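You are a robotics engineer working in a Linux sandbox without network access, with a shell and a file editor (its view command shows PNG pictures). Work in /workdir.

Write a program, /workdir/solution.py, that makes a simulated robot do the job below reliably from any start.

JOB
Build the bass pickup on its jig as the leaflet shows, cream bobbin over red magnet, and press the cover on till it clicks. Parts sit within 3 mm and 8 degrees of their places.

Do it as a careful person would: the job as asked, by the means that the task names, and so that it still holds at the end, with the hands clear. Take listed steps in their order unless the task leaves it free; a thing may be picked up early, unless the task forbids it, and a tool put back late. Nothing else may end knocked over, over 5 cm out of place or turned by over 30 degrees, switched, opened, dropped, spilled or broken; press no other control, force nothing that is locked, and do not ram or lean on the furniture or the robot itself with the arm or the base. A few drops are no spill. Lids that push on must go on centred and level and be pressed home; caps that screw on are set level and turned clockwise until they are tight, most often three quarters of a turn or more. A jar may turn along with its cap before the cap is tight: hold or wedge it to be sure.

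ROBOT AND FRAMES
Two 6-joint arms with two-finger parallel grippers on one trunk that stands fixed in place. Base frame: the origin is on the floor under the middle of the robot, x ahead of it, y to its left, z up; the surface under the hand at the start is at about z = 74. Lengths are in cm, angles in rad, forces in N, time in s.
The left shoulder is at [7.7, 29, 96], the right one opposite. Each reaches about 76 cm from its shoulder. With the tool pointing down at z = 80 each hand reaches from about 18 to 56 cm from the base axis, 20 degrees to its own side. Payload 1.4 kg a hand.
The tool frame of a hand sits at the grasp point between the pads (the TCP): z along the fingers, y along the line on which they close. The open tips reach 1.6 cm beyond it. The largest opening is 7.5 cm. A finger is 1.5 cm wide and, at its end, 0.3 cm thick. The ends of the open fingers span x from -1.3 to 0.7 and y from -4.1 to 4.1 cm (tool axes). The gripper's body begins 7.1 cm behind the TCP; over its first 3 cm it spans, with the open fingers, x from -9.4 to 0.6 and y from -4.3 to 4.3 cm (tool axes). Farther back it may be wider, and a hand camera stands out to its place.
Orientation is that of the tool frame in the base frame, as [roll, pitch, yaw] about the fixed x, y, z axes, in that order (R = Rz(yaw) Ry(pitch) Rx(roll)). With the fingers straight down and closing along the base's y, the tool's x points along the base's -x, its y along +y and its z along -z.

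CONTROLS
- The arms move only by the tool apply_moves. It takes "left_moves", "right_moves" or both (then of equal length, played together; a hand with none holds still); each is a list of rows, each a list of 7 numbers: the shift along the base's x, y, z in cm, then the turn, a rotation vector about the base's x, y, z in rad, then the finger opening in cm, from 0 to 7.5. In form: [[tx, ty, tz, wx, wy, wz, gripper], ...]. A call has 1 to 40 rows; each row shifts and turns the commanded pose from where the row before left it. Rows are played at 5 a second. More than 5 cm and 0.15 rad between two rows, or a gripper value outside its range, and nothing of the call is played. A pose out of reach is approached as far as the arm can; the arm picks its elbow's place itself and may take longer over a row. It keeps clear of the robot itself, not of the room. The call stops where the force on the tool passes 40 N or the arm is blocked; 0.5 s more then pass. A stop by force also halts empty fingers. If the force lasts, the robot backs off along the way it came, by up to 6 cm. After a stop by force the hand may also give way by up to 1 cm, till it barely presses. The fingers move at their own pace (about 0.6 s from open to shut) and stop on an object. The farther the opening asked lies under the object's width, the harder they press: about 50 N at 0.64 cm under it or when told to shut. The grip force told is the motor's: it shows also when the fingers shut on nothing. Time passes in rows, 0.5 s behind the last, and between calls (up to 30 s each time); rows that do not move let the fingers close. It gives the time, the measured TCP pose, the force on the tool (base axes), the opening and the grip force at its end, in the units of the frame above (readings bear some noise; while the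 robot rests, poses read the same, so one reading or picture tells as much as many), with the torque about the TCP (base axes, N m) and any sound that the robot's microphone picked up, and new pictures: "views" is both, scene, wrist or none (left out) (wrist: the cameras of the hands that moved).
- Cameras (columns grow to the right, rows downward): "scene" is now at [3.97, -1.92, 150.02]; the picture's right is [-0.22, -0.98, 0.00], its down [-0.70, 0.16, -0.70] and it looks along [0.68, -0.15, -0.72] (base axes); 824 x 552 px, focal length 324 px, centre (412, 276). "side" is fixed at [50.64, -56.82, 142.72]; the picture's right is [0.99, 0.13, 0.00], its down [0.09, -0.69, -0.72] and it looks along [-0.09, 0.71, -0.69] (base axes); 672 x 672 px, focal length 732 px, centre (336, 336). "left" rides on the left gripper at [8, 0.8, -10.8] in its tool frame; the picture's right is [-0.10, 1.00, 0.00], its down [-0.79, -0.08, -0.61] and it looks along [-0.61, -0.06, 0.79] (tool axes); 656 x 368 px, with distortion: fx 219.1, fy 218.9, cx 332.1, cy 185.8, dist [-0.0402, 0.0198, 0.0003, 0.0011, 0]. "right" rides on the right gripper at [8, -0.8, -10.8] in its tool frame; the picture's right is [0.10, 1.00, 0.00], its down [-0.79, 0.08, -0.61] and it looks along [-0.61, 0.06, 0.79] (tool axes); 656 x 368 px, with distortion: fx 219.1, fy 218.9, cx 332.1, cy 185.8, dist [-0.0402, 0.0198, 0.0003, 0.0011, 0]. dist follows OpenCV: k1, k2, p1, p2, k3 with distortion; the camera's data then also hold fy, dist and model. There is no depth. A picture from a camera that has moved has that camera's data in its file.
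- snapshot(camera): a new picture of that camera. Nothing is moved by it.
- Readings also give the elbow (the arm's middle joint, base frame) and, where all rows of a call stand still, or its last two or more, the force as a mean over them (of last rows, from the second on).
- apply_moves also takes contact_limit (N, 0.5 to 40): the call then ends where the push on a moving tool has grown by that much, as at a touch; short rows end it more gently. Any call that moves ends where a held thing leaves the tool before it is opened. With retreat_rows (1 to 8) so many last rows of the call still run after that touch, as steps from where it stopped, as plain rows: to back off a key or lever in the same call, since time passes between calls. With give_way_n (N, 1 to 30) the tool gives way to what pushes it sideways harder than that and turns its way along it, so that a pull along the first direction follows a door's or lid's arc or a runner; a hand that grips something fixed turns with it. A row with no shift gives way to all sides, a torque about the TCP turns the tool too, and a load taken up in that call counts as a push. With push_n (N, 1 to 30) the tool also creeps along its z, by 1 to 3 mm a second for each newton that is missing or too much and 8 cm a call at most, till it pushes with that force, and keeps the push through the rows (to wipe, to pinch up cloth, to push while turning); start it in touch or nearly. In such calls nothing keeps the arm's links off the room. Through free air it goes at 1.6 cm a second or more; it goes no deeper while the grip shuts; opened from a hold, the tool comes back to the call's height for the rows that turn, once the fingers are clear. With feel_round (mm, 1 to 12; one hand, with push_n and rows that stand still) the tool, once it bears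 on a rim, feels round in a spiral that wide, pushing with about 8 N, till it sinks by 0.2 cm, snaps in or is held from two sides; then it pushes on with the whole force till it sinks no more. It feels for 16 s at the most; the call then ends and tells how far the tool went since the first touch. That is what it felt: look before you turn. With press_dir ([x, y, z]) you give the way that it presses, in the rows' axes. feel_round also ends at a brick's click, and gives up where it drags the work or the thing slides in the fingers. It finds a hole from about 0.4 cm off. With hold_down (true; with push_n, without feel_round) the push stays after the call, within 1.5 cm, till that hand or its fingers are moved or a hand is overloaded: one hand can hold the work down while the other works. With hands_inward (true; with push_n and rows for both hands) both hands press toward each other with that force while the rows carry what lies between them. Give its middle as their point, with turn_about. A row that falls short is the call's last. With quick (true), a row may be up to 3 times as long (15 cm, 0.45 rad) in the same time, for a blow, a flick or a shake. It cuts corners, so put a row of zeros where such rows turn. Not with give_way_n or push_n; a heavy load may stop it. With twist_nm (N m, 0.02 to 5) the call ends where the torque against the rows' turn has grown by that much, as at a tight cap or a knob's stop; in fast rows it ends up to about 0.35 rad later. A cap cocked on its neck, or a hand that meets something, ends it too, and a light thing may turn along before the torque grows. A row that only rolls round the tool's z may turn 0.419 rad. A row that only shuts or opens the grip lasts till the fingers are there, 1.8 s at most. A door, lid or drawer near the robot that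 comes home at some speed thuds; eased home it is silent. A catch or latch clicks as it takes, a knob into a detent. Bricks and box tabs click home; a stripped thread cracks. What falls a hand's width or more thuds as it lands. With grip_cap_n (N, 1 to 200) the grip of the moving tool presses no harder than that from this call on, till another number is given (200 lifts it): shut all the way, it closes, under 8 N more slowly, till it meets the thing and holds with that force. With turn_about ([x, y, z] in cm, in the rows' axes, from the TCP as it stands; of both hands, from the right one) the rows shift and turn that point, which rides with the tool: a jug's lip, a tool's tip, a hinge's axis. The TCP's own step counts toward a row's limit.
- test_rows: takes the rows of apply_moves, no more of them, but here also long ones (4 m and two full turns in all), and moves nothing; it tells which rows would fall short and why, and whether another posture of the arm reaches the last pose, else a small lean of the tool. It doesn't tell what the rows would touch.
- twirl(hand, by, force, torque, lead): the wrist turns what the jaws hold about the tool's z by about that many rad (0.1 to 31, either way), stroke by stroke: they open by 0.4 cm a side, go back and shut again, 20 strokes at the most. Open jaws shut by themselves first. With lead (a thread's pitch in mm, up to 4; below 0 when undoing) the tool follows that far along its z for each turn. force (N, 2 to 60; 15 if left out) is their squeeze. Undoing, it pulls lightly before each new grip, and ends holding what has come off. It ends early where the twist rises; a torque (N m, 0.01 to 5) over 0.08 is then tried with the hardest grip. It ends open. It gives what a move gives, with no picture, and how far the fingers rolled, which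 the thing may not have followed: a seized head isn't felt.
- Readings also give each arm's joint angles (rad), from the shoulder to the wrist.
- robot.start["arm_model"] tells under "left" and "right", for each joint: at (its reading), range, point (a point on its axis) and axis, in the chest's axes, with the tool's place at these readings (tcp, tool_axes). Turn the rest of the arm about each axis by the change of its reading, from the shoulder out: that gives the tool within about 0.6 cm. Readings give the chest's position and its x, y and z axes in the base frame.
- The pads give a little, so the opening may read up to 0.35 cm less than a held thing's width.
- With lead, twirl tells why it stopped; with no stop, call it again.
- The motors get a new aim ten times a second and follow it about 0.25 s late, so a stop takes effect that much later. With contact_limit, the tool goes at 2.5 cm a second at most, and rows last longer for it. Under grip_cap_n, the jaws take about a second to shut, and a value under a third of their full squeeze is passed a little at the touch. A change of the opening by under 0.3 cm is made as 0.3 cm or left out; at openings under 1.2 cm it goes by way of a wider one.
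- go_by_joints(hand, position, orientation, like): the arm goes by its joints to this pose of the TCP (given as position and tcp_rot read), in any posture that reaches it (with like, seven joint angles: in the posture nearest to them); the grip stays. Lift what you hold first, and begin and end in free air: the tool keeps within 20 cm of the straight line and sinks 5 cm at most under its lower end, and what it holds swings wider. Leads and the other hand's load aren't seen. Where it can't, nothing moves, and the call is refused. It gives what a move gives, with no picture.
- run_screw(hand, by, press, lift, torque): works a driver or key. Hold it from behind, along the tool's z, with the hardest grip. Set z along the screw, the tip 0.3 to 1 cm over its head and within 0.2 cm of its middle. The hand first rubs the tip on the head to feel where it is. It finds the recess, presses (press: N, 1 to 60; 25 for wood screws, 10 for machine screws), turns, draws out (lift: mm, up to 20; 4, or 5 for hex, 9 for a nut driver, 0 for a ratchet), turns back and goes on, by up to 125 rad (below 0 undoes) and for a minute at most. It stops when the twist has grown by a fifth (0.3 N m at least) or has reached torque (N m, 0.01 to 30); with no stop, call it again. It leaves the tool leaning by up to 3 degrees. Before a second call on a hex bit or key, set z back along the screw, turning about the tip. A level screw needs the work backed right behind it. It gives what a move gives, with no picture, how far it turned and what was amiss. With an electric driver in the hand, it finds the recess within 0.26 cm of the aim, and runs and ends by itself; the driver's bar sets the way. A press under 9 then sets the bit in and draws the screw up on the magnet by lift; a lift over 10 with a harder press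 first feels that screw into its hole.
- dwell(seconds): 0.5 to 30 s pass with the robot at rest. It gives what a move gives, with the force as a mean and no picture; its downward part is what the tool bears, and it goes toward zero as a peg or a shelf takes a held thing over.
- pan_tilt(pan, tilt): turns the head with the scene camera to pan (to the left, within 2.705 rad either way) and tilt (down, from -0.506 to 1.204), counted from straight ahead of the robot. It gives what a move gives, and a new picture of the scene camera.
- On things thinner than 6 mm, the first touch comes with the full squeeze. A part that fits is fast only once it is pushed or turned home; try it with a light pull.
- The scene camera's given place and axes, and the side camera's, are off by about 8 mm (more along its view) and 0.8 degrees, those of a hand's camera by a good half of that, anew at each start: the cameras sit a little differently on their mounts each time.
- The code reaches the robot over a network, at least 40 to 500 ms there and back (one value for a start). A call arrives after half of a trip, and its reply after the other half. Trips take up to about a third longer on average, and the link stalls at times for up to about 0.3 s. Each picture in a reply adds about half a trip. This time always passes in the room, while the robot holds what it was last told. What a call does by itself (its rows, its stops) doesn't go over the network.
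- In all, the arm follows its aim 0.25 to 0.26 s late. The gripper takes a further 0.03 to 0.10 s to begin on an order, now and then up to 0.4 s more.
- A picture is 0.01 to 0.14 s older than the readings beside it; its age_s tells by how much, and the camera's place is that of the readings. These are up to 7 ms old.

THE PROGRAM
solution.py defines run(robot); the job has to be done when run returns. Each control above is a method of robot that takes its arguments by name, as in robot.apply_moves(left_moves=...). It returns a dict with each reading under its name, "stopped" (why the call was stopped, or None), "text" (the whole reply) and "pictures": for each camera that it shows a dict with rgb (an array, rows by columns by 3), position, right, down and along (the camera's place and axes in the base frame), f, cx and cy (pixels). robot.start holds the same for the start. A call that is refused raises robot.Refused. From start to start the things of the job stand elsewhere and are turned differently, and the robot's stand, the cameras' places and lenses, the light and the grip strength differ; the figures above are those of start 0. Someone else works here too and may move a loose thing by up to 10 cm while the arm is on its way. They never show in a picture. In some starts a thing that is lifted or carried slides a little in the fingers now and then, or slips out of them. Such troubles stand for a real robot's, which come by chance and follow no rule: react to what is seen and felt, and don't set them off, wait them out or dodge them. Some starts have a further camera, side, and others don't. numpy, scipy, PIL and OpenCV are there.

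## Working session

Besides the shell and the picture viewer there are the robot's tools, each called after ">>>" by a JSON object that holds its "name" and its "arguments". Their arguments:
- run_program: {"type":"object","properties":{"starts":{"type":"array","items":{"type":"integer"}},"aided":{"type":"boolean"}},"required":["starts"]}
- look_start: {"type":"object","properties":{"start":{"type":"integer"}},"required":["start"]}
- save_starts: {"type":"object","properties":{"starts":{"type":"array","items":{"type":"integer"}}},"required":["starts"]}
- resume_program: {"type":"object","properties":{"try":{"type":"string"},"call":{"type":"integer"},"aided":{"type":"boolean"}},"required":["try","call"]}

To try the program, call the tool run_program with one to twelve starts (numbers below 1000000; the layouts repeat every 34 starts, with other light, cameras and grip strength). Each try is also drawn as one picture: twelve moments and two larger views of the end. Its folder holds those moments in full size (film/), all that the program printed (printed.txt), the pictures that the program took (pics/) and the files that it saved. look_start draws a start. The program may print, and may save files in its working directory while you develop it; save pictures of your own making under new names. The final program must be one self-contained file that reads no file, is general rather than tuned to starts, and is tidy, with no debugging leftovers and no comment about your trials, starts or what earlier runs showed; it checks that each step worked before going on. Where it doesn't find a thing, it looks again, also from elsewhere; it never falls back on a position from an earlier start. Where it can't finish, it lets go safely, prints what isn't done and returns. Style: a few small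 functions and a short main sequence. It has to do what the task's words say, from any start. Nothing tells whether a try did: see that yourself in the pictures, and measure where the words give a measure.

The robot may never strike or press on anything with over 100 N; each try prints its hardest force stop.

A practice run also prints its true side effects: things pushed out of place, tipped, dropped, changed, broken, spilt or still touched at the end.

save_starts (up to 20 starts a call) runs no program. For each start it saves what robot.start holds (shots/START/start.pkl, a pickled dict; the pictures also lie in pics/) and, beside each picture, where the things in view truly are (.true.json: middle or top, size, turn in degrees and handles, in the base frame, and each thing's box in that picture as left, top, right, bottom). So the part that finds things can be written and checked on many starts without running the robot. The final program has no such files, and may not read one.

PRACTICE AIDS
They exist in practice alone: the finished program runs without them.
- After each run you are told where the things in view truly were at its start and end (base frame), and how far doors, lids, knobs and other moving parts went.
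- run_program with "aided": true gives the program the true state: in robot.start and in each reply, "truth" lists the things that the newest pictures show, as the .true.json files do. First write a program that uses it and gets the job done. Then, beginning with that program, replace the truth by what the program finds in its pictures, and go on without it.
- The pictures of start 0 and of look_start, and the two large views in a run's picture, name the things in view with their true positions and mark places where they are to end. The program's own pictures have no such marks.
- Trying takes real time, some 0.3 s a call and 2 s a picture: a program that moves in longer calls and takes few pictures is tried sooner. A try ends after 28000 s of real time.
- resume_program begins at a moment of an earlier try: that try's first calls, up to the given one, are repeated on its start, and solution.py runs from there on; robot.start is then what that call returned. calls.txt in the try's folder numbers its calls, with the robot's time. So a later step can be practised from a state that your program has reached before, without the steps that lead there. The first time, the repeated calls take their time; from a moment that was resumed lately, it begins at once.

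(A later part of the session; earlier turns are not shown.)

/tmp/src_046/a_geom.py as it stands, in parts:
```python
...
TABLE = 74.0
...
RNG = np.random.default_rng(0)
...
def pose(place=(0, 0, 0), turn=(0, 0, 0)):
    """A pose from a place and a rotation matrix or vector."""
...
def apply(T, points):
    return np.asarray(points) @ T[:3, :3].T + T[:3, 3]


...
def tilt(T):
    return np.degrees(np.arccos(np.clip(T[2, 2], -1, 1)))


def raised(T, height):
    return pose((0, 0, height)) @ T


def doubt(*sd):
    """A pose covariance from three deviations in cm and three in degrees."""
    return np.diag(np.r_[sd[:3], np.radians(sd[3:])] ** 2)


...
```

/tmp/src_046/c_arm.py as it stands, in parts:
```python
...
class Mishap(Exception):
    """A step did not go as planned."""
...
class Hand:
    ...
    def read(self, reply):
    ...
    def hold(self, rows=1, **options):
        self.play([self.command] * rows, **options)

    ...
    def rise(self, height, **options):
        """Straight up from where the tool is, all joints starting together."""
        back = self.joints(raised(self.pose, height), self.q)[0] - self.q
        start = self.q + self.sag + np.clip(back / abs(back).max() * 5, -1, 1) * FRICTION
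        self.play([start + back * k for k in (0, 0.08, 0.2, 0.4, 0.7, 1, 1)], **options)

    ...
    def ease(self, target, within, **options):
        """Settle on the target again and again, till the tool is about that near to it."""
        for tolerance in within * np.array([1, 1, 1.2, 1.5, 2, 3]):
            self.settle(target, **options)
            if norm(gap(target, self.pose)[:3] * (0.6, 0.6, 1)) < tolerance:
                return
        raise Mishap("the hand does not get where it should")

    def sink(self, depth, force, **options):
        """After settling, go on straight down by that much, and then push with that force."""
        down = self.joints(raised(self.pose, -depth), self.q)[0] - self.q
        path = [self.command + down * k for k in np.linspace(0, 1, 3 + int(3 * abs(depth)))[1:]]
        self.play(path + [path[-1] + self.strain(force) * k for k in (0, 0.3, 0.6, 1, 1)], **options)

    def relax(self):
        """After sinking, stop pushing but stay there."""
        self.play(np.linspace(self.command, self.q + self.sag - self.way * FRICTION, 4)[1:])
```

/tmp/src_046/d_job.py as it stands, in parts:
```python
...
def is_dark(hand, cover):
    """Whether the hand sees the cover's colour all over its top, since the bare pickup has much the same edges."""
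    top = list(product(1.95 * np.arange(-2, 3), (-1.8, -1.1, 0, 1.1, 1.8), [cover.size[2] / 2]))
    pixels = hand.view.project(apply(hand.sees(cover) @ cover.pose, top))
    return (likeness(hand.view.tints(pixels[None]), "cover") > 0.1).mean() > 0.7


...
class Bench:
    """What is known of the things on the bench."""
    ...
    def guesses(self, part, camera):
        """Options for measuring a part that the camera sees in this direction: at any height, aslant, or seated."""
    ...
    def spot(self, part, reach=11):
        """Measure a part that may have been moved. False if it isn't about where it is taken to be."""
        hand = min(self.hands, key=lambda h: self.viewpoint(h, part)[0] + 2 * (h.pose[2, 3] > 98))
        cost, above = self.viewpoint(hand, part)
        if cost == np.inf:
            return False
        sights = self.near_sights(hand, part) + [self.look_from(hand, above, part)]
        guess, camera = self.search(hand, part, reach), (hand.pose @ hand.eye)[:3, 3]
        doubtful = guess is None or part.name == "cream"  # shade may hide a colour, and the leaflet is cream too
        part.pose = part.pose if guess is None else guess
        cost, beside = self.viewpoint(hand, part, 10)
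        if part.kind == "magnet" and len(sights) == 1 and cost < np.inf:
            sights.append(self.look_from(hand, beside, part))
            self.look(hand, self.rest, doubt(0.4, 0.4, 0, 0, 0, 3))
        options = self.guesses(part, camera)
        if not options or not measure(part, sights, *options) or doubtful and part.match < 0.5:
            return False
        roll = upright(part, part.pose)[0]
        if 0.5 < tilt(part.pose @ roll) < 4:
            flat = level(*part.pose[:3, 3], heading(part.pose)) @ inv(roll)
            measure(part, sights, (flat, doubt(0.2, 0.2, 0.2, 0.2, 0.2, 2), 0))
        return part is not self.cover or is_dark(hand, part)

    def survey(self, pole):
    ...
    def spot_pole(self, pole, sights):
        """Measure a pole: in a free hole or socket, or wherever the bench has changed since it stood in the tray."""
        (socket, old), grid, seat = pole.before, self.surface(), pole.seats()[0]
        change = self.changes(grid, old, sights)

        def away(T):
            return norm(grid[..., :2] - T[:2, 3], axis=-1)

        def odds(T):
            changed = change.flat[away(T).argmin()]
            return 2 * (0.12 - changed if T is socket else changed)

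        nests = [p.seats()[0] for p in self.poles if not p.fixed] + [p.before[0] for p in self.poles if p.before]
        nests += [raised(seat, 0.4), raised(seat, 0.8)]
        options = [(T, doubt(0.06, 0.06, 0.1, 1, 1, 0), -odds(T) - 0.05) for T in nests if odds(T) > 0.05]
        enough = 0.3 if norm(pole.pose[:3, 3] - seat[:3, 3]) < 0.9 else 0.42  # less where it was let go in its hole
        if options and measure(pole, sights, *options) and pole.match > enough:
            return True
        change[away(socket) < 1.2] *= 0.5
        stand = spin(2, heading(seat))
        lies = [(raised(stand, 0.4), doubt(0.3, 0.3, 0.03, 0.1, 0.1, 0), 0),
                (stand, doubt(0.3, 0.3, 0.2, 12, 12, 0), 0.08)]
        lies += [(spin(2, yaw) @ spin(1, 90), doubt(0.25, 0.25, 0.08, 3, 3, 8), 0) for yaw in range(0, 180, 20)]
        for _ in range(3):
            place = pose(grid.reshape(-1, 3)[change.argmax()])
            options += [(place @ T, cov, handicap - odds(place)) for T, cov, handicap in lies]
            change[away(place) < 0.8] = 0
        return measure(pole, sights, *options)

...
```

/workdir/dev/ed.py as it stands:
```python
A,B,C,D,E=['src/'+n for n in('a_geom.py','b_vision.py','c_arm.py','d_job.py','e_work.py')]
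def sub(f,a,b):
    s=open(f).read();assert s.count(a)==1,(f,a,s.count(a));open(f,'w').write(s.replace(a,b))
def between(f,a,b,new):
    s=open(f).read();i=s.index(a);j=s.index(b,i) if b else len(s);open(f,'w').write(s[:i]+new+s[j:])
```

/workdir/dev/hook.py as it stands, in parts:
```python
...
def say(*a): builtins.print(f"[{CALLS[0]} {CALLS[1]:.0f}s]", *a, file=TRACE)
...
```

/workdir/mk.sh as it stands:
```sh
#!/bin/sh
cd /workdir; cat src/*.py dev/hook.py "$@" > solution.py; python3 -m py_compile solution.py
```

```bash
cd /workdir && n=$(grep -n "pick cream" runs/047_start300/trace.txt | head -1 | cut -d: -f1); sed -n "$((n-6)),$((n+62))p" runs/047_start300/trace.txt | grep -v PRINT | cut -c1-170; grep "install" runs/047_start300/trace.txt | head -5; sed -n 1,60p src/b_vision.py
```

```text
[121 342s] install blue True
[123 346s]   r cream 0.44#12(0.47) [0.71/236 dh 0.12] d 0.02/0.6 at[40.19 -4.22 74.61] 77 0
[128 361s]   l cream 0.86#12(0.86) [0.75/313 dh 0.11] d 0.22/0.7 at[39.94 -5.2  74.65] 77 0
[128 361s] plan cream right True tilt 35 yaw 77 at [0.   0.   0.18] q [ 30.  31. 123.   1.  62. -40.]
[131 372s]   r cream 0.82#0 [0.62/302 dh 0.24] d 0.09/0.2 at[40.03 -5.2  74.63] 77 0
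[133 376s]   r cream 0.78#0 [0.58/252 dh 0.24] d 0.01/0.1 at[40.03 -5.19 74.63] 77 0
[136 383s] pick cream open 1.97 corner [ 0.04 -0.    0.17]
[142 402s]   LAND [0.66/232 dh 0.02] 0.08/-0.00 0.15/-0.02 0.08/0.13 0.05/-0.02 from [-0.05 -0.07  1.14] to [-0.04 -0.13  0.05 -0.11  0.08  0.2 ] F1.8
[145 407s]   release [-0.04  0.03 -0.11] [0.24 0.18 2.87] sag [ -1.  -2. -12.   3.  -7.  -1.]
[148 413s]   r cream 0.77#1(0.37) [0.71/321 dh 0.09] d 5.19/41.2 at[68.33  4.83 74.05] 92 41
[148 413s] plan MISHAP no grasp reaches it
[148 413s] pick MISHAP no grasp reaches it
[150 441s]   r cream 0.75#1(0.41) [0.67/160 dh 0.23] d 1.50/42.4 at[68.16  6.03 74.15] 94 42
[150 441s] plan MISHAP no grasp reaches it
[150 441s] pick MISHAP no grasp reaches it
[152 470s]   r cream 0.71#4(0.41) [0.67/137 dh 0.31] d 2.84/43.6 at[67.03  5.38 75.17] 94 44
[152 470s] plan MISHAP no grasp reaches it
[152 470s] pick MISHAP no grasp reaches it
[154 501s]   r cream 0.79#1(0.42) [0.67/206 dh 0.12] d 1.09/41.0 at[68.16  5.9  74.14] 94 41
[154 501s] plan MISHAP no grasp reaches it
[154 501s] pick MISHAP no grasp reaches it
[156 532s]   r cream 0.77#1(0.36) [0.68/139 dh 0.11] d 1.40/43.1 at[68.22  5.89 74.12] 93 43
[156 532s] plan MISHAP no grasp reaches it
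[156 532s] pick MISHAP no grasp reaches it
[158 562s]   r cream 0.74#1(0.40) [0.67/137 dh 0.07] d 1.38/43.2 at[68.14  6.17 74.16] 94 43
[158 562s] plan MISHAP no grasp reaches it
[158 562s] pick MISHAP no grasp reaches it
[160 591s]   r cream 0.76#1(0.41) [0.68/139 dh 0.12] d 1.32/43.4 at[68.12  6.05 74.16] 94 43
[160 591s] plan MISHAP no grasp reaches it
[160 591s] pick MISHAP no grasp reaches it
[162 622s]   r cream 0.72#4(0.40) [0.68/137 dh 0.03] d 2.81/43.1 at[67.01  5.43 75.17] 94 43
[162 622s] plan MISHAP no grasp reaches it
[162 622s] pick MISHAP no grasp reaches it
[164 652s]   r cream 0.78#1(0.39) [0.64/200 dh 0.17] d 1.06/41.0 at[68.2   5.78 74.12] 94 41
[164 652s] plan MISHAP no grasp reaches it
[164 652s] pick MISHAP no grasp reaches it
[166 679s]   r cream 0.74#4(0.40) [0.68/134 dh 0.16] d 2.88/43.7 at[67.07  5.22 75.13] 94 44
[166 679s] plan MISHAP no grasp reaches it
[166 679s] pick MISHAP no grasp reaches it
[168 709s]   r cream 0.79#1(0.39) [0.65/213 dh 0.13] d 1.02/40.5 at[68.24  5.75 74.12] 93 40
[168 709s] plan MISHAP no grasp reaches it
[168 709s] pick MISHAP no grasp reaches it
[170 736s]   r cream 0.75#1(0.39) [0.67/130 dh 0.13] d 1.39/43.7 at[68.16  6.02 74.16] 94 44
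[170 736s] plan MISHAP no grasp reaches it
[170 736s] pick MISHAP no grasp reaches it
[172 762s]   r cream 0.65#10(0.40) [0.67/137 dh 0.18] d 6.12/43.5 at[64.75  4.01 77.22] 94 43
[172 762s] plan MISHAP no grasp reaches it
[172 762s] pick MISHAP no grasp reaches it
[174 796s]   r cream 0.82#6(0.79) [0.65/213 dh 0.09] d 0.41/2.2 OFF[ 0.01 -0.02  0.01 -0.01 -0.01  0.44]
[174 796s] install cream True
[176 800s]   r black 0.46#12(0.46) [0.67/429 dh 0.25] d 0.06/0.2 at[44.75 -9.16 74.59] 84 0
[176 800s] plan black right True tilt 45 yaw 84 at [0.   0.   0.18] q [ 16.  37. 116.   7.  46. -59.]
[177 805s]   r black 0.62#0 [0.61/391 dh 0.15] d 0.14/0.3 at[44.76 -9.02 74.56] 83 0
[179 809s]   r black 0.61#0 [0.55/315 dh 0.13] d 0.04/0.1 at[44.74 -9.   74.58] 83 0
[182 816s] pick black open 1.97 corner [-0.08 -0.    0.18]
[190 841s]   LAND [0.61/299 dh 0.14] 0.28/-0.36 0.13/0.20 0.11/-0.04 0.04/0.09 from [ 0.01 -0.08  1.25] to [ 0.11 -0.01  0.71  0.16 -0.18  0.2 ] F3.6
[37 107s] install plate True
[81 222s] install red True
[121 342s] install blue True
[174 796s] install cream True
[199 861s] install black True


# ------------------------------------------------------------------ vision

# Colour against the bench's wood: brightness, red over green, green over blue.
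COLOURS = dict(jig=(0.5, -0.24, -0.13), tray=(0.0, -0.6, -0.7), rest=(0.2, -0.3, -0.02), plate=(-0.05, -0.12, 0.41),
               red=(-0.35, 0.72, -0.33), blue=(-0.2, -0.6, -0.92), cream=(0.68, -0.35, -0.38),
               black=(-0.55, -0.24, -0.4), cover=(-0.8, -0.28, -0.41), amplifier=(-0.55, 0.36, -0.36))
HUES = dict(red=((0, 1, -0.8), 0.4), blue=((0, -0.5, -1), 0.7))  # the plane that parts a magnet's colour from the rest
TINT = np.array([[1 / 3, 1, 0], [1 / 3, -1, 1], [1 / 3, 0, -1]])
FAINT = dict(pole=0.22, cover=0.27)  # the least match of things whose edges show poorly
CELL = 0.2
Fit = namedtuple("Fit", "match seen pose cov")  # match: the share of the seen samples that lie on picture edges


class Thing:
    """Something on the bench. While a hand holds it, its pose is in that hand's frame."""

    def __init__(self, name, kind):
        self.name, self.kind, self.size = name, kind, np.array(SIZES[kind], float)
        self.label = name if name == kind else f"{name} {kind}"
        self.edges, self.hull = np.vstack(EDGES[kind]), block(*self.size[:2], -self.size[2] / 2, self.size[2] / 2)
        self.boxes = BOXES.get(kind, [self.hull])
        self.pose, self.holder, self.match = np.eye(4), None, 0.0
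        self.base = self.offset = None  # the thing on which it belongs, and its pose on that
        self.fixed = self.taken = False  # whether it serves as a landmark, and whether a hand has had it
        self.before = None  # a pole's pose in the tray, with sights of the bench at that time
        self.taken_at, self.missed = None, []  # the poses of the tool at the last grasp, and at those that have failed

    def seats(self):
        """Its place in the pickup, either way round."""
        return [self.base.pose @ self.offset @ spin(2, turn) for turn in (0, 180)]

    def misfit(self):
        """The step from its seat to where it is, and how far each of its corners is from its place."""
        T = self.holder.pose @ self.pose if self.holder else self.pose
        seat = max(self.seats(), key=lambda S: S[:3, 0] @ T[:3, 0])
        if self.kind == "pole":
            seat = level(*seat[:3, 3], heading(T))
        return gap(seat, T), apply(inv(seat) @ T, self.hull) - self.hull


class View:
    """One picture with its lens, and the camera's pose as the robot reads it."""

    def __init__(self, shot):
        self.focal = np.array([shot["f"], shot.get("fy", shot["f"])])
        self.centre = np.array([shot["cx"], shot["cy"]])
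        self.lens = np.array(shot.get("dist", [0] * 5), float)
        axes = np.array([shot["right"], shot["down"], shot["along"]]).T
        self.pose = pose(shot["position"], Rotation.from_matrix(axes).as_matrix())
        self.image = cv2.GaussianBlur(np.asarray(shot["rgb"], np.float32), (0, 0), 0.6)
        self.oriented = None  # whether it has shown where the hand is; None till that is tried
        every = np.log(self.image[::3, ::3].reshape(-1, 3) + 8) @ TINT
        wood = (abs(every[:, 1] - 0.43) < 0.17) & (abs(every[:, 2] - 0.58) < 0.27) & (every[:, 0] > 4.2)
        self.wood = np.median(every[wood], 0) if wood.sum() > 200 else (4.85, 0.42, 0.58)

    def project(self, points):
        x, y = (points[:, :2] / np.maximum(points[:, 2:], 0.5)).T
        k1, k2, p1, p2 = self.lens[:4]
```

```bash
cd /workdir && cat > /tmp/edit4.py <<'EOF'
exec(open('dev/ed.py').read())
sub(D, '''        part.pose = part.pose if guess is None else guess
        cost, beside''', '''        options = self.guesses(part, camera) if doubtful else []
        if guess is not None:
            part.pose = guess
            options += self.guesses(part, camera)
        cost, beside''')
sub(D, '''        options = self.guesses(part, camera)
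        if not options or''', '''        if not options or''')
sub(D, '''        return part is not self.cover or is_dark(hand, part)
''', '''        above_table = apply(part.pose, part.hull)[:, 2].min() > TABLE - 0.8
        return above_table and (part is not self.cover or is_dark(hand, part))
''')
EOF
python3 /tmp/edit4.py; sed -n '/def spot(self/,/def survey/p' src/d_job.py; ls runs/046_start308/pics | grep png | tr '\n' ' ' | sed 's/_right.png/r/g; s/_left.png/l/g' | cut -c300-1400; awk '{d=$2-p; p=$2; if (d>9) printf "%s:%.0f ", $1, d}' runs/046_start308/calls.txt
```

```text
    def spot(self, part, reach=11):
        """Measure a part that may have been moved. False if it isn't about where it is taken to be."""
        hand = min(self.hands, key=lambda h: self.viewpoint(h, part)[0] + 2 * (h.pose[2, 3] > 98))
        cost, above = self.viewpoint(hand, part)
        if cost == np.inf:
            return False
        sights = self.near_sights(hand, part) + [self.look_from(hand, above, part)]
        guess, camera = self.search(hand, part, reach), (hand.pose @ hand.eye)[:3, 3]
        doubtful = guess is None or part.name == "cream"  # shade may hide a colour, and the leaflet is cream too
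        options = self.guesses(part, camera) if doubtful else []
        if guess is not None:
            part.pose = guess
            options += self.guesses(part, camera)
        cost, beside = self.viewpoint(hand, part, 10)
        if part.kind == "magnet" and len(sights) == 1 and cost < np.inf:
            sights.append(self.look_from(hand, beside, part))
            self.look(hand, self.rest, doubt(0.4, 0.4, 0, 0, 0, 3))
        if not options or not measure(part, sights, *options) or doubtful and part.match < 0.5:
            return False
        roll = upright(part, part.pose)[0]
        if 0.5 < tilt(part.pose @ roll) < 4:
            flat = level(*part.pose[:3, 3], heading(part.pose)) @ inv(roll)
            measure(part, sights, (flat, doubt(0.2, 0.2, 0.2, 0.2, 0.2, 2), 0))
        above_table = apply(part.pose, part.hull)[:, 2].min() > TABLE - 0.8
        return above_table and (part is not self.cover or is_dark(hand, part))

    def survey(self, pole):
r 155r 157r 159r 160r 163r 166r 167r 169r 171r 172r 173r 174r 175r 176r 181r 183r 185r 186r 189r 192r 193r 195r 196r 197r 199r 200r 201r 205r 207r 210r 212r 214r 215r 217r 220r 222r 224r 225r 226r 227r 231r 234r 236r 238r 239r 241r 246r 247r 249r 250r 251r 252r 256r 259r 261r 263r 264r 266r 273r 274r 276r 277r 278r 282r 284r 287r 289r 290r 292r 295r 296r 298r 299r 301r 302r 303r 304r 308r 310r 312r 314r 315r 318r 323r 324r 326r 327r 331r 334r 336r 338r 339r 341r 346r 347r 349r 351r 352r 353r 357r 359r 361r 363r 364r 366r 372r 373r 375r 376r 377r 378r 379r 383r 385r 387r 390r 391r 393r 398r 402r 404r 406r 409r 411r 413r 415r 417r 419r 421r 423r 425r 427r 430r 432r 433r 435r 440r 441r 443r 444r 445r 446r 447r 448r 450r 451r 452r 453r 454r 455r 456r 457r 458r 459r 460r 461r 462r 463r 464r 465r 466r 467r 469r 470r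 471r 472r 473r 474r 475r 478r 485r 487r 489r 491r 492r 495r 498r 499r 506r 508r 510r 512r 513r 516r 520r 521r 523r 524r 528r 530r 532r 534r 538l 539l 541l 544l 545l 548l 549l 550l 551l 552l 557l 558l 568l 575l 
```

```bash
cd /workdir && python3 - <<'EOF'
from PIL import Image, ImageDraw
ns=(393,398,402,404,406,409,411,430,432,435,446,475)
W=Image.new('RGB',(480*3,270*4))
for i,n in enumerate(ns):
    im=Image.open(f'runs/046_start308/pics/{n}_right.png').crop((88,0,568,270)); ImageDraw.Draw(im).text((4,4),str(n),fill=(255,255,0))
    W.paste(im,(480*(i%3),270*(i//3)))
W.save('m0.png')
EOF
```

```text
(no output)
```

View /workdir/m0.png

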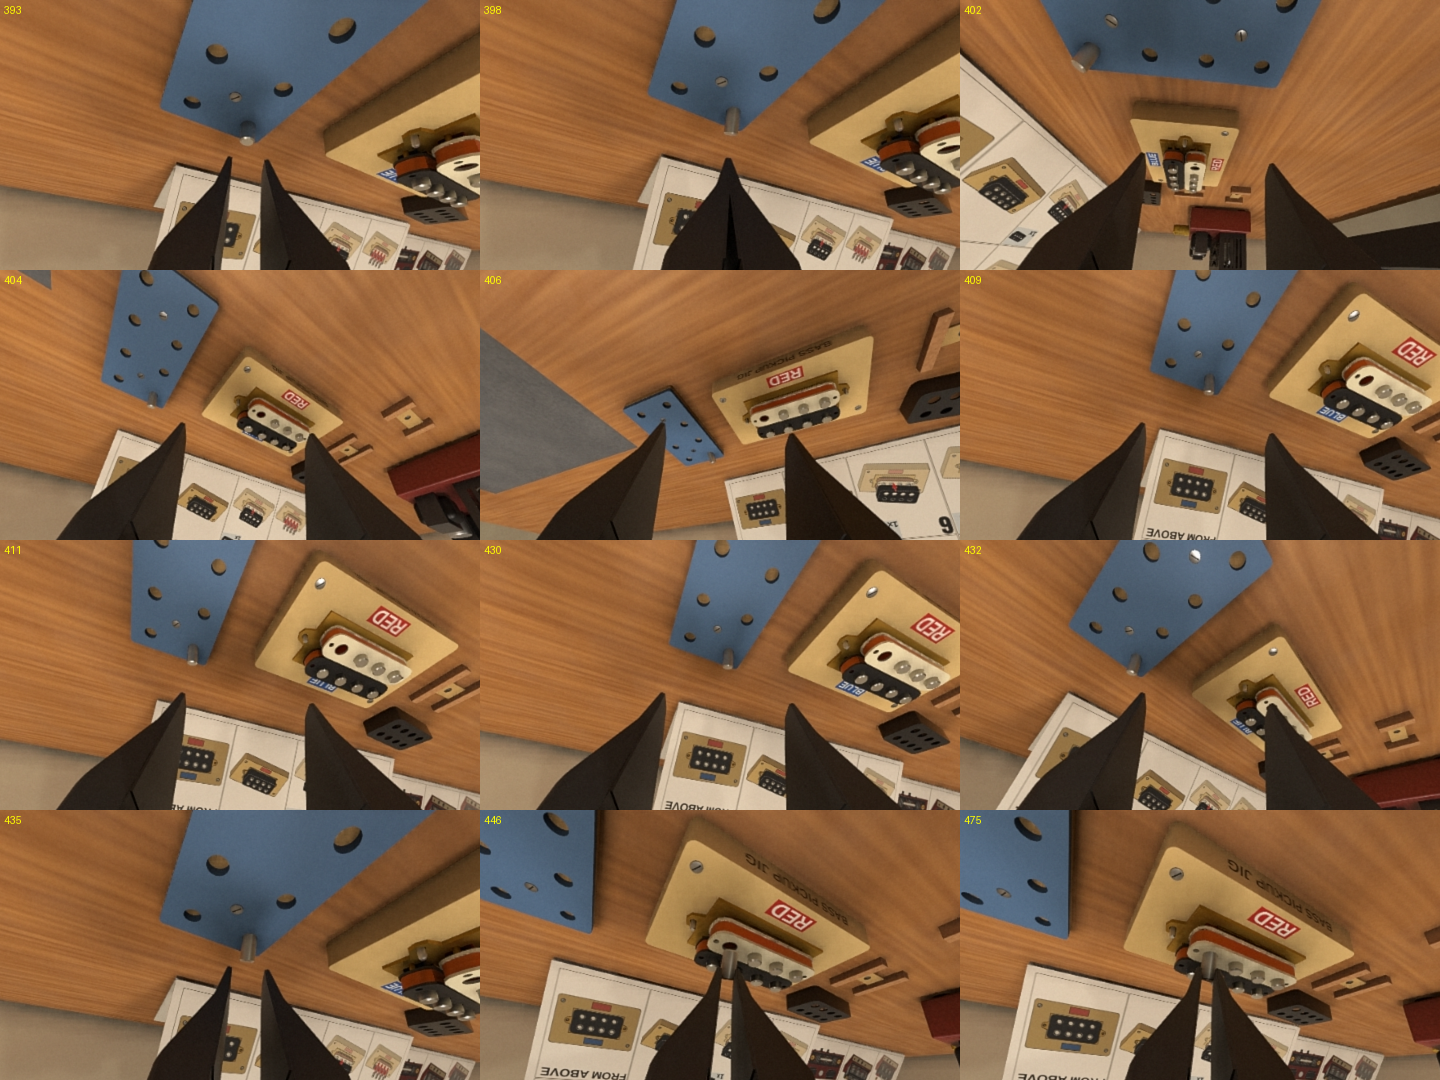

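```bash
cd /workdir && for r in runs/02[7-9]_start* runs/03[0-7]_start* runs/047_*; do [ -f $r/trace.txt ] && awk -v r=$r '/install pole True/{n++} /PRINT/ && !/pickup is built/ && !/pressing/ && !/no grasp/ && !/not where/{sub(/.*PRINT /,""); printf "%s p%d %s\n", r, n, substr($0,1,70)}' $r/trace.txt; done | cut -c6-; echo; cat runs/03[0-5]_start*/trace.txt | grep "pick pole open" | awk '{gsub(/[\[\]]/," "); print $NF}' | sort -n | awk '{a[NR]=$1} END{print NR, a[1], a[int(NR*.02)], a[int(NR*.1)], a[int(NR/2)], a[int(NR*.9)], a[int(NR*.98)], a[NR]}'
```

```text
027_start55 p8 cover: it is not in the hand; trying again
028_start61 p8 cover: stopped in row 7 (left hand): the held thing left the tool; the
028_start61 p8 cover: it is not in the hand; trying again
028_start66 p0 red: the hand does not get where it should; trying again
028_start68 p0 blue: out of reach; trying again
028_start68 p0 blue: out of reach; trying again
028_start68 p0 blue: out of reach; trying again
028_start68 p0 blue: out of reach; trying again
028_start68 p0 blue: out of reach; trying again
028_start68 p0 blue: out of reach; trying again
028_start68 p0 blue: out of reach; trying again
028_start68 p0 blue: out of reach; trying again
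028_start68 p0 blue: out of reach; trying again
028_start68 p0 blue: out of reach; trying again
028_start68 p0 blue: out of reach; trying again
028_start68 p0 blue: out of reach; trying again
028_start68 p0 blue: out of reach; trying again
028_start68 p0 blue: out of reach; trying again
028_start68 p0 Not done: the blue does not go into its place. Not in place: blue, cre
030_start72 p8 cover: the place is out of reach; trying again
030_start72 p8 cover: the place is out of reach; trying again
030_start72 p8 cover: the place is out of reach; trying again
030_start72 p8 cover: the place is out of reach; trying again
030_start72 p8 cover: the place is out of reach; trying again
030_start72 p8 cover: the place is out of reach; trying again
030_start72 p8 cover: the place is out of reach; trying again
030_start72 p8 cover: the place is out of reach; trying again
030_start72 p8 cover: the place is out of reach; trying again
030_start72 p8 cover: the place is out of reach; trying again
030_start72 p8 cover: the place is out of reach; trying again
030_start72 p8 cover: the place is out of reach; trying again
030_start72 p8 cover: the place is out of reach; trying again
030_start72 p8 cover: the place is out of reach; trying again
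030_start72 p8 cover: the place is out of reach; trying again
030_start72 p8 cover: the place is out of reach; trying again
030_start72 p8 Not done: the cover does not go into its place. Not in place: cover
030_start76 p0 plate: stopped in row 8 (right hand): the held thing left the tool; th
031_start83 p0 Not done: the cream bobbin does not go into its place. Not in place: c
031_start88 p0 Not done: the cream bobbin does not go into its place. Not in place: c
032_start96 p0 blue magnet: there is no place to set it down; trying again
032_start96 p0 blue magnet: there is no place to set it down; trying again
032_start96 p0 blue magnet: there is no place to set it down; trying again
032_start96 p0 blue magnet: there is no place to set it down; trying again
032_start96 p0 blue magnet: there is no place to set it down; trying again
032_start96 p0 blue magnet: there is no place to set it down; trying again
032_start96 p0 blue magnet: there is no place to set it down; trying again
032_start96 p0 blue magnet: there is no place to set it down; trying again
032_start96 p0 blue magnet: there is no place to set it down; trying again
032_start96 p0 blue magnet: there is no place to set it down; trying again
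032_start96 p0 blue magnet: there is no place to set it down; trying again
032_start96 p0 blue magnet: there is no place to set it down; trying again
032_start96 p0 blue magnet: there is no place to set it down; trying again
032_start96 p0 blue magnet: there is no place to set it down; trying again
032_start96 p0 blue magnet: there is no place to set it down; trying again
032_start96 p0 blue magnet: there is no place to set it down; trying again
032_start96 p0 Not done: the blue magnet does not go into its place. Not in place: bl
033_start106 p0 pole: stopped in row 5 (right hand): the held thing left the tool; the
033_start107 p4 pole: stopped in row 5 (right hand): the held thing left the tool; the
033_start96 p0 blue magnet: it is not in the hand; trying again
034_start115 p0 red magnet: the hand does not get where it should; trying again
034_start115 p0 red magnet: the hand does not get where it should; trying again
034_start115 p0 blue magnet: the hand does not get where it should; trying again
034_start115 p0 blue magnet: the hand does not get where it should; trying again
034_start118 p7 pole: stopped in row 3 (right hand): the held thing left the tool; the
034_start122 p8 cover: it is not in the hand; trying again
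034_start123 p0 cream bobbin: the hand does not get where it should; trying again

448 -0.04 0.03 0.17 0.27 0.35 0.4 0.48
```

```bash
cd /workdir && cat > /tmp/edit5.py <<'EOF'
exec(open('dev/ed.py').read())
sub(D, '''        change[away(socket) < 1.2] *= 0.5
''', '''        change[away(socket) < 1.2] *= 0.5
        options.append((raised(socket, 0.55), doubt(0.3, 0.3, 0.15, 5, 5, 0), 0))  # on its socket's rim it shows little
''')
EOF
python3 /tmp/edit5.py; cat > dev/x9.py <<'EOF'

_pick9 = pick
def pick(b, part):
    r = _pick9(b, part)
    if part.kind == "pole" and b.poles.index(part) in (1, 5, 6, 7) and not getattr(part, "dropped", 0):
        part.dropped = 1
        H = part.holder; a = RNG.uniform(0, 6.3)
        T = pose((0.42 * np.cos(a), 0.42 * np.sin(a), 0.6)) @ part.taken_at
        H.ease(raised(T, 0.5), 0.1); H.sink(0.5, 0.5); H.relax()
        H.hold(2, grip=H.opening + 0.7); H.rise(2); H.hold(4, grip=0)
        say("DROPPED on rim", part.before[0][:3, 3], a)
        raise Mishap("injected")
    return r
_spot_pole = Bench.spot_pole
def spot_pole(b, pole, sights):
    r = _spot_pole(b, pole, sights)
    if getattr(pole, "dropped", 0) == 1:
        say("SPOT", len(sights), r, round(pole.match, 2), pole.pose[:3, 3], round(tilt(pole.pose))); pole.dropped += r
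    return r
Bench.spot_pole = spot_pole
EOF
./mk.sh dev/x9.py; awk 'length>120{print FILENAME": "FNR}' src/*.py
```

```text
(no output)
```

>>> {"name": "run_program", "arguments": {"starts": [300,308,209]}}

```text
start 300: the program ran to its end; ended at 1541 s after 594 calls; force stops 0; side effects: none; picture: runs/048_start300/film.png
truly, at the start (base frame, cm): brass base plate middle [44.0, 14.2, 76.0], turned -90.0 degrees; red bar magnet middle [49.1, 13.9, 74.6], turned -87.0 degrees; cream bobbin middle [38.3, 1.6, 74.6], turned -102.0 degrees; blue bar magnet middle [56.1, 18.3, 74.6], turned -63.0 degrees; black bobbin middle [42.4, -10.0, 74.6], turned -96.0 degrees; pole piece middle [48.6, -14.1, 75.5], turned -90.0 degrees; pole piece middle [48.6, -17.9, 75.5], turned -90.0 degrees; pole piece middle [52.2, -14.1, 75.5], turned -90.0 degrees; pole piece middle [52.2, -17.9, 75.5], turned -90.0 degrees; pole piece middle [55.8, -14.1, 75.5], turned -90.0 degrees; pole piece middle [55.8, -17.9, 75.5], turned -90.0 degrees; pole piece middle [59.4, -14.1, 75.5], turned -90.0 degrees; pole piece middle [59.4, -17.9, 75.5], turned -90.0 degrees; bass pickup cover middle [62.0, 13.8, 75.0], turned -90.0 degrees; thumb nut middle [42.1, 48.1, 89.7], turned -90.0 degrees; valve cage middle [42.1, 38.0, 86.0], turned -90.0 degrees
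truly, at the end (base frame, cm): brass base plate middle [53.5, -1.0, 76.8], turned -90.0 degrees; red bar magnet middle [52.4, -0.9, 76.5], turned -90.0 degrees; cream bobbin middle [52.3, -1.0, 77.4], turned -90.0 degrees; blue bar magnet middle [54.6, -0.9, 76.5], turned 90.0 degrees; black bobbin middle [54.5, -1.0, 77.4], turned -90.0 degrees; pole piece middle [54.5, -0.1, 77.7], turned -91.0 degrees; pole piece middle [54.5, 1.9, 77.7], turned -90.0 degrees; pole piece middle [54.5, -4.0, 77.7], turned -90.0 degrees; pole piece middle [54.5, -2.0, 77.7], turned -89.0 degrees; pole piece middle [52.3, -0.1, 77.7], turned 169.0 degrees; pole piece middle [52.3, 1.9, 77.7], turned -91.0 degrees; pole piece middle [52.3, -4.0, 77.7], turned -125.0 degrees; pole piece middle [52.3, -2.0, 77.7], turned -124.0 degrees; bass pickup cover middle [53.5, -1.0, 77.3], turned -90.0 degrees; thumb nut middle [42.1, 27.9, 89.7], turned -90.0 degrees; valve cage middle [42.1, 38.0, 86.0], turned -90.0 degrees
truly, parts that move: amplifier tone knob turns from -135 (shut) to 135 (open) degrees: -135 at the start, -135 to -135 on the way, -135 at the end
pole: injected; trying again
pole: injected; trying again
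pole: injected; trying again
pole: injected; trying again
pole: it is not where it was seen; trying again
The pickup is built and its cover has clicked.

start 308: the program ran to its end; ended at 1748 s after 710 calls; force stops 0; side effects: none; picture: runs/048_start308/film.png
truly, at the start (base frame, cm): brass base plate middle [44.0, 14.2, 76.0], turned -90.0 degrees; red bar magnet middle [49.2, 16.3, 74.3], turned -95.0 degrees; cream bobbin middle [38.5, -0.5, 74.6], turned -112.0 degrees; blue bar magnet middle [55.3, 13.8, 75.2], turned -92.0 degrees; black bobbin middle [44.7, -8.0, 74.6], turned -81.0 degrees; pole piece middle [48.6, -14.1, 75.5], turned -90.0 degrees; pole piece middle [48.6, -17.9, 75.5], turned -90.0 degrees; pole piece middle [52.2, -14.1, 75.5], turned -90.0 degrees; pole piece middle [52.2, -17.9, 75.5], turned -90.0 degrees; pole piece middle [55.8, -14.1, 75.5], turned -90.0 degrees; pole piece middle [55.8, -17.9, 75.5], turned -90.0 degrees; pole piece middle [59.4, -14.1, 75.5], turned -90.0 degrees; pole piece middle [59.4, -17.9, 75.5], turned -90.0 degrees; bass pickup cover middle [60.7, 15.8, 75.0], turned -97.0 degrees; thumb nut middle [42.1, 48.1, 89.7], turned -90.0 degrees; valve cage middle [42.1, 38.0, 86.0], turned -90.0 degrees
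truly, at the end (base frame, cm): brass base plate middle [53.5, -1.0, 76.8], turned -90.0 degrees; red bar magnet middle [52.4, -1.1, 76.5], turned 90.0 degrees; cream bobbin middle [52.4, -1.0, 77.4], turned -90.0 degrees; blue bar magnet middle [54.5, -1.1, 76.5], turned -90.0 degrees; black bobbin middle [54.6, -1.0, 77.4], turned -90.0 degrees; pole piece middle [54.6, 0.0, 77.7], turned 169.0 degrees; pole piece middle [54.6, 1.9, 77.7], turned -89.0 degrees; pole piece middle [54.6, -3.9, 77.7], turned -91.0 degrees; pole piece middle [54.6, -2.0, 77.7], turned -91.0 degrees; pole piece middle [52.4, 0.0, 77.7], turned 144.0 degrees; pole piece middle [52.4, 1.9, 77.7], turned -90.0 degrees; pole piece middle [52.4, -3.9, 77.7], turned -93.0 degrees; pole piece middle [52.4, -2.0, 77.7], turned -91.0 degrees; bass pickup cover middle [53.5, -1.0, 77.3], turned -90.0 degrees; thumb nut middle [42.1, 27.9, 89.7], turned -90.0 degrees; valve cage middle [42.1, 38.0, 86.0], turned -90.0 degrees
truly, parts that move: amplifier tone knob turns from -135 (shut) to 135 (open) degrees: -135 at the start, -135 to -135 on the way, -135 at the end
pole: injected; trying again
pole: it is nowhere to be seen; trying again
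pole: it is nowhere to be seen; trying again
pole: it is nowhere to be seen; trying again
pole: it is not where it was seen; trying again
pole: it is nowhere to be seen; trying again
pole: it is nowhere to be seen; trying again
pole: it is nowhere to be seen; trying again
pole: it is not where it was seen; trying again
pole: it is not where it was seen; trying again
pole: it is not where it was seen; trying again
pole: it is nowhere to be seen; trying again
pole: injected; trying again
pole: injected; trying again
pole: injected; trying again
pole: it is not where it was seen; trying again
pole: it is not where it was seen; trying again
pole: it is not where it was seen; trying again
pole: it is not where it was seen; trying again
The pickup is built and its cover has clicked.

start 209: the program ran to its end; ended at 1428 s after 538 calls; force stops 0; side effects: none; picture: runs/048_start209/film.png
truly, at the start (base frame, cm): brass base plate middle [44.0, 14.2, 76.0], turned -90.0 degrees; red bar magnet middle [50.9, 14.2, 75.2], turned -90.0 degrees; cream bobbin middle [41.0, 0.1, 74.6], turned -99.0 degrees; blue bar magnet middle [55.3, 14.4, 75.2], turned -88.0 degrees; black bobbin middle [40.8, -10.3, 74.6], turned -88.0 degrees; pole piece middle [48.6, -14.1, 75.5], turned -90.0 degrees; pole piece middle [48.6, -17.9, 75.5], turned -90.0 degrees; pole piece middle [52.2, -14.1, 75.5], turned -90.0 degrees; pole piece middle [52.2, -17.9, 75.5], turned -90.0 degrees; pole piece middle [55.8, -14.1, 75.5], turned -90.0 degrees; pole piece middle [55.8, -17.9, 75.5], turned -96.0 degrees; pole piece middle [59.4, -14.1, 75.5], turned -90.0 degrees; pole piece middle [59.4, -17.9, 75.5], turned -90.0 degrees; bass pickup cover middle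 [61.9, 7.3, 75.0], turned -74.0 degrees; thumb nut middle [42.1, 27.9, 89.7], turned -90.0 degrees; rectifier valve middle [42.1, 32.0, 82.6], turned -90.0 degrees
truly, at the end (base frame, cm): brass base plate middle [53.5, -1.0, 76.8], turned -90.0 degrees; red bar magnet middle [52.4, -1.0, 76.5], turned 90.0 degrees; cream bobbin middle [52.3, -1.0, 77.4], turned -90.0 degrees; blue bar magnet middle [54.6, -0.9, 76.5], turned -90.0 degrees; black bobbin middle [54.5, -1.0, 77.4], turned -90.0 degrees; pole piece middle [54.6, 0.0, 77.7], turned -125.0 degrees; pole piece middle [54.6, 2.0, 77.7], turned -90.0 degrees; pole piece middle [54.5, -3.9, 77.7], turned -90.0 degrees; pole piece middle [54.5, -1.9, 77.7], turned -90.0 degrees; pole piece middle [52.3, 0.0, 77.7], turned -90.0 degrees; pole piece middle [52.3, 1.9, 77.7], turned -96.0 degrees; pole piece middle [52.4, -3.9, 77.7], turned -89.0 degrees; pole piece middle [52.3, -2.0, 77.7], turned -93.0 degrees; bass pickup cover middle [53.5, -1.0, 77.3], turned -90.0 degrees; thumb nut middle [42.1, 27.9, 89.7], turned -90.0 degrees; valve cage middle [42.1, 38.0, 86.0], turned -90.0 degrees
truly, parts that move: amplifier tone knob turns from -135 (shut) to 135 (open) degrees: -135 at the start, -135 to -135 on the way, -135 at the end
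pole: injected; trying again
pole: injected; trying again
pole: injected; trying again
pole: injected; trying again
The pickup is built and its cover has clicked.
```

```bash
cd /workdir && grep -E "DROPPED|SPOT" runs/048_start{300,209}/trace.txt | cut -c10-130; echo; n=$(grep -n DROPPED runs/048_start308/trace.txt | head -1 | cut -d: -f1); sed -n "$n,\$p" runs/048_start308/trace.txt | grep -E "DROPPED|SPOT|r pole [0-9]|pick pole|MISHAP|install" | grep -v OFF | cut -c1-130 | head -90
```

```text
start300/trace.txt:[226 621s] DROPPED on rim [ 50.86 -13.27  75.5 ] 2.62522229819899
start300/trace.txt:[234 638s] SPOT 3 True 0.44 [ 50.46 -13.14  76.  ] 0
start300/trace.txt:[343 912s] DROPPED on rim [ 58.06 -13.28  75.5 ] 0.6956583690817799
start300/trace.txt:[351 930s] SPOT 3 True 0.37 [ 57.78 -13.51  75.53] 95
start300/trace.txt:[413 1092s] DROPPED on rim [ 61.65 -17.08  75.5 ] 3.532797899826074
start300/trace.txt:[421 1109s] SPOT 3 True 0.42 [ 62.24 -16.84  75.55] 88
start300/trace.txt:[480 1262s] DROPPED on rim [ 61.66 -13.28  75.5 ] 4.423871257019704
start300/trace.txt:[488 1279s] SPOT 3 True 0.41 [ 61.49 -13.81  75.99] 0
start209/trace.txt:[220 608s] DROPPED on rim [ 50.45 -14.71  75.5 ] 4.754514292384216
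start209/trace.txt:[228 625s] SPOT 3 True 0.41 [ 50.74 -14.03  75.61] 92
start209/trace.txt:[354 962s] DROPPED on rim [ 57.65 -14.72  75.5 ] 3.5584853984870333
start209/trace.txt:[362 980s] SPOT 3 True 0.5 [ 57.23 -14.87  75.99] 0
start209/trace.txt:[398 1073s] DROPPED on rim [ 61.24 -18.52  75.5 ] 2.032522659814307
start209/trace.txt:[406 1091s] SPOT 3 True 0.28 [ 61.32 -18.42  75.65] 0
start209/trace.txt:[450 1212s] DROPPED on rim [ 61.25 -14.72  75.5 ] 3.6268905718713715
start209/trace.txt:[458 1229s] SPOT 3 True 0.32 [ 61.2  -14.91  75.62] 1

[216 545s] DROPPED on rim [ 48.26 -13.69  75.5 ] 0.7438967384309214
[224 561s]   r pole 0.14#0 [0.70/584 dh 0.04] d 0.00/0.0 at[ 48.46 -13.55  74.9 ] 0 0
[224 561s]   r pole 0.19#8(0.14)  d 0.00/0.0 at[ 48.46 -13.55  74.9 ] 0 0
[224 561s] SPOT 3 False 0.19 [ 48.46 -13.55  74.9 ] 0
[228 570s]   r pole 0.11#0 [0.66/556 dh 0.19] d 0.00/0.0 at[ 48.46 -13.55  74.9 ] 0 0
[228 570s]   r pole 0.20#8(0.11)  d 0.00/0.0 at[ 48.46 -13.55  74.9 ] 0 0
[228 570s] SPOT 5 False 0.2 [ 48.46 -13.55  74.9 ] 0
[234 585s]   r pole 0.16#0 [0.69/584 dh 0.05] d 0.00/0.0 at[ 48.46 -13.55  74.9 ] 0 0
[234 585s]   r pole 0.19#8(0.16)  d 0.00/0.0 at[ 48.46 -13.55  74.9 ] 0 0
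[234 585s] SPOT 3 False 0.19 [ 48.46 -13.55  74.9 ] 0
[238 594s]   r pole 0.12#0 [0.67/384 dh 0.25] d 0.00/0.0 at[ 48.46 -13.55  74.9 ] 0 0
[238 594s]   r pole 0.21#12(0.12)  d 0.00/0.0 at[ 48.46 -13.55  74.9 ] 0 0
[238 594s] SPOT 5 False 0.21 [ 48.46 -13.55  74.9 ] 0
[244 609s]   r pole 0.16#0 [0.69/584 dh 0.07] d 0.00/0.0 at[ 48.46 -13.55  74.9 ] 0 0
[244 609s]   r pole 0.20#9(0.16)  d 0.00/0.0 at[ 48.46 -13.55  74.9 ] 0 0
[244 609s] SPOT 3 False 0.2 [ 48.46 -13.55  74.9 ] 0
[248 618s]   r pole 0.13#0 [0.67/390 dh 0.23] d 0.00/0.0 at[ 48.46 -13.55  74.9 ] 0 0
[248 618s]   r pole 0.20#4(0.13)  d 0.00/0.0 at[ 48.46 -13.55  74.9 ] 0 0
[248 618s] SPOT 5 False 0.2 [ 48.46 -13.55  74.9 ] 0
[254 633s]   r pole 0.14#0 [0.71/584 dh 0.09] d 0.00/0.0 at[ 48.46 -13.55  74.9 ] 0 0
[254 633s]   r pole 0.19#8(0.15)  d 0.00/0.0 at[ 48.46 -13.55  74.9 ] 0 0
[254 633s] SPOT 3 False 0.19 [ 48.46 -13.55  74.9 ] 0
[258 642s]   r pole 0.12#0 [0.68/386 dh 0.01] d 0.00/0.0 at[ 48.46 -13.55  74.9 ] 0 0
[258 642s]   r pole 0.22#12(0.12)  d 1.50/178.3 at[ 47.41 -14.45  75.48] 2 97
[258 642s] SPOT 5 True 0.22 [ 47.41 -14.45  75.48] 97
[259 649s]   r pole 0.16#0 [0.64/537 dh 0.26] d 0.00/0.0 at[ 47.41 -14.45  75.48] 2 97
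[259 649s] pick MISHAP it is not where it was seen
[267 666s]   r pole 0.14#0 [0.71/582 dh 0.07] d 0.00/0.0 at[ 47.41 -14.45  75.48] 2 97
[267 666s]   r pole 0.20#9(0.15)  d 0.00/0.0 at[ 47.41 -14.45  75.48] 2 97
[271 674s]   r pole 0.13#0 [0.67/345 dh 0.07] d 0.00/0.0 at[ 47.41 -14.45  75.48] 2 97
[271 674s]   r pole 0.19#4(0.14)  d 0.00/0.0 at[ 47.41 -14.45  75.48] 2 97
[277 690s]   r pole 0.15#0 [0.70/581 dh 0.05] d 0.00/0.0 at[ 47.41 -14.45  75.48] 2 97
[277 690s]   r pole 0.19#8(0.15)  d 0.00/0.0 at[ 47.41 -14.45  75.48] 2 97
[281 698s]   r pole 0.13#0 [0.63/336 dh 0.23] d 0.00/0.0 at[ 47.41 -14.45  75.48] 2 97
[281 698s]   r pole 0.20#2(0.13)  d 0.00/0.0 at[ 47.41 -14.45  75.48] 2 97
[287 714s]   r pole 0.15#0 [0.69/582 dh 0.04] d 0.00/0.0 at[ 47.41 -14.45  75.48] 2 97
[287 714s]   r pole 0.19#8(0.16)  d 0.00/0.0 at[ 47.41 -14.45  75.48] 2 97
[291 722s]   r pole 0.13#0 [0.72/320 dh 0.03] d 0.00/0.0 at[ 47.41 -14.45  75.48] 2 97
[291 722s]   r pole 0.20#4(0.12)  d 0.00/0.0 at[ 47.41 -14.45  75.48] 2 97
[297 738s]   r pole 0.15#0 [0.68/582 dh 0.11] d 0.00/0.0 at[ 47.41 -14.45  75.48] 2 97
[297 738s]   r pole 0.40#30(0.15)  d 17.85/93.2 at[51.7   2.57 78.74] -95 93
[298 746s]   r pole 0.14#0 [0.61/264 dh 0.13] d 0.00/0.0 at[51.7   2.57 78.74] -95 93
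[298 746s] pick MISHAP it is not where it was seen
[304 758s]   r pole 0.14#0 [0.70/551 dh 0.08] d 0.00/0.0 at[51.7   2.57 78.74] -95 93
[304 758s]   r pole 0.20#9(0.14)  d 0.00/0.0 at[51.7   2.57 78.74] -95 93
[308 768s]   r pole 0.14#0 [0.70/516 dh 0.22] d 0.00/0.0 at[51.7   2.57 78.74] -95 93
[308 768s]   r pole 0.29#18(0.14)  d 17.27/25.4 at[ 48.   -13.99  75.51] -121 93
[309 774s]   r pole 0.21#0 [0.63/363 dh 0.25] d 0.00/0.0 at[ 48.   -13.99  75.51] -121 93
[309 774s] pick MISHAP it is not where it was seen
[317 790s]   r pole 0.14#0 [0.69/584 dh 0.05] d 0.00/0.0 at[ 48.   -13.99  75.51] -121 93
[317 790s]   r pole 0.30#18(0.14)  d 0.06/0.7 at[ 48.02 -14.    75.46] -119 92
[318 797s]   r pole 0.19#0 [0.63/356 dh 0.25] d 0.00/0.0 at[ 48.02 -14.    75.46] -119 92
[318 797s] pick MISHAP it is not where it was seen
[326 812s]   r pole 0.16#0 [0.70/584 dh 0.07] d 0.00/0.0 at[ 48.02 -14.    75.46] -119 92
[326 812s]   r pole 0.19#9(0.16)  d 0.00/0.0 at[ 48.02 -14.    75.46] -119 92
[330 821s]   r pole 0.20#0 [0.69/372 dh 0.01] d 0.00/0.0 at[ 48.02 -14.    75.46] -119 92
[330 821s]   r pole 0.21#4(0.20)  d 0.00/0.0 at[ 48.02 -14.    75.46] -119 92
[336 837s]   r pole 0.17#0 [0.71/583 dh 0.11] d 0.00/0.0 at[ 48.02 -14.    75.46] -119 92
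[336 837s]   r pole 0.27#18(0.16)  d 0.04/3.0 at[ 48.02 -14.02  75.5 ] -117 93
[337 845s]   r pole 0.17#0 [0.69/397 dh 0.27] d 0.00/0.0 at[ 48.02 -14.02  75.5 ] -117 93
[339 849s]   r pole 0.18#0 [0.64/356 dh 0.06] d 0.00/0.0 at[ 48.02 -14.02  75.5 ] -117 93
[343 859s] pick pole open 0.8 corner [ 0.52 -0.    0.1 ]
[357 894s]   r pole 0.13#0 [0.69/584 dh 0.05] d 0.00/0.0 at[38.07 -0.69 75.12] 110 170
[357 894s]   r pole 0.51#2(0.13)  d 0.22/173.7 at[37.98 -0.59 74.93] 25 0
[358 900s]   r pole 0.36#0 [0.69/380 dh 0.08] d 0.10/0.2 at[37.93 -0.65 74.88] 25 0
[360 903s]   r pole 0.35#0 [0.69/320 dh 0.18] d 0.02/0.1 at[37.94 -0.66 74.87] 25 0
[363 910s] pick pole open 0.81 corner [-0.16 -0.01  0.22]
[379 947s] install pole True
[380 952s]   r pole 0.54#0 [0.65/539 dh 0.15] d 0.07/0.1 at[ 51.8  -17.53  75.51] 25 0
[382 956s]   r pole 0.52#0 [0.65/537 dh 0.06] d 0.03/0.1 at[ 51.78 -17.51  75.52] 25 0
[385 962s] pick pole open 0.78 corner [-0.09  0.01  0.23]
[400 996s] install pole True
[401 1000s]   r pole 0.50#0 [0.62/542 dh 0.07] d 0.06/0.1 at[ 51.82 -13.74  75.51] 25 0
[403 1004s]   r pole 0.52#0 [0.62/536 dh 0.05] d 0.04/0.1 at[ 51.78 -13.76  75.52] 25 0
[406 1011s] pick pole open 0.78 corner [0.05 0.01 0.28]
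[422 1047s] install pole True
[423 1052s]   r pole 0.54#0 [0.59/581 dh 0.13] d 0.07/0.1 at[ 55.41 -17.54  75.52] 25 0
[425 1056s]   r pole 0.52#0 [0.59/554 dh 0.05] d 0.03/0.1 at[ 55.42 -17.55  75.55] 25 0
[428 1062s] pick pole open 0.78 corner [-0.04 -0.01  0.27]
[446 1106s] install pole True
[447 1110s]   r pole 0.53#0 [0.58/568 dh 0.11] d 0.06/0.1 at[ 55.45 -13.75  75.51] 25 0
[449 1114s]   r pole 0.48#0 [0.57/549 dh 0.08] d 0.03/0.1 at[ 55.43 -13.75  75.53] 25 0
[454 1127s] pick pole open 0.78 corner [ 0.01 -0.    0.22]
[461 1141s] DROPPED on rim [ 55.46 -13.7   75.5 ] 1.1059172998830358
[469 1157s]   r pole 0.10#0 [0.67/637 dh 0.08] d 0.00/0.0 at[ 55.73 -13.35  74.9 ] 0 0
[469 1157s]   r pole 0.45#7(0.10)  d 1.16/98.2 at[ 55.06 -14.08  75.5 ] -142 90
[469 1157s] SPOT 3 True 0.45 [ 55.06 -14.08  75.5 ] 90
[470 1164s]   r pole 0.40#0 [0.61/550 dh 0.14] d 0.01/0.7 at[ 55.07 -14.07  75.5 ] 152 90
[472 1168s]   r pole 0.48#0 [0.62/518 dh 0.05] d 0.04/0.2 at[ 55.08 -14.05  75.54] 51 90
[476 1178s] pick pole open 0.81 corner [ 0.4  -0.01 -0.01]
```

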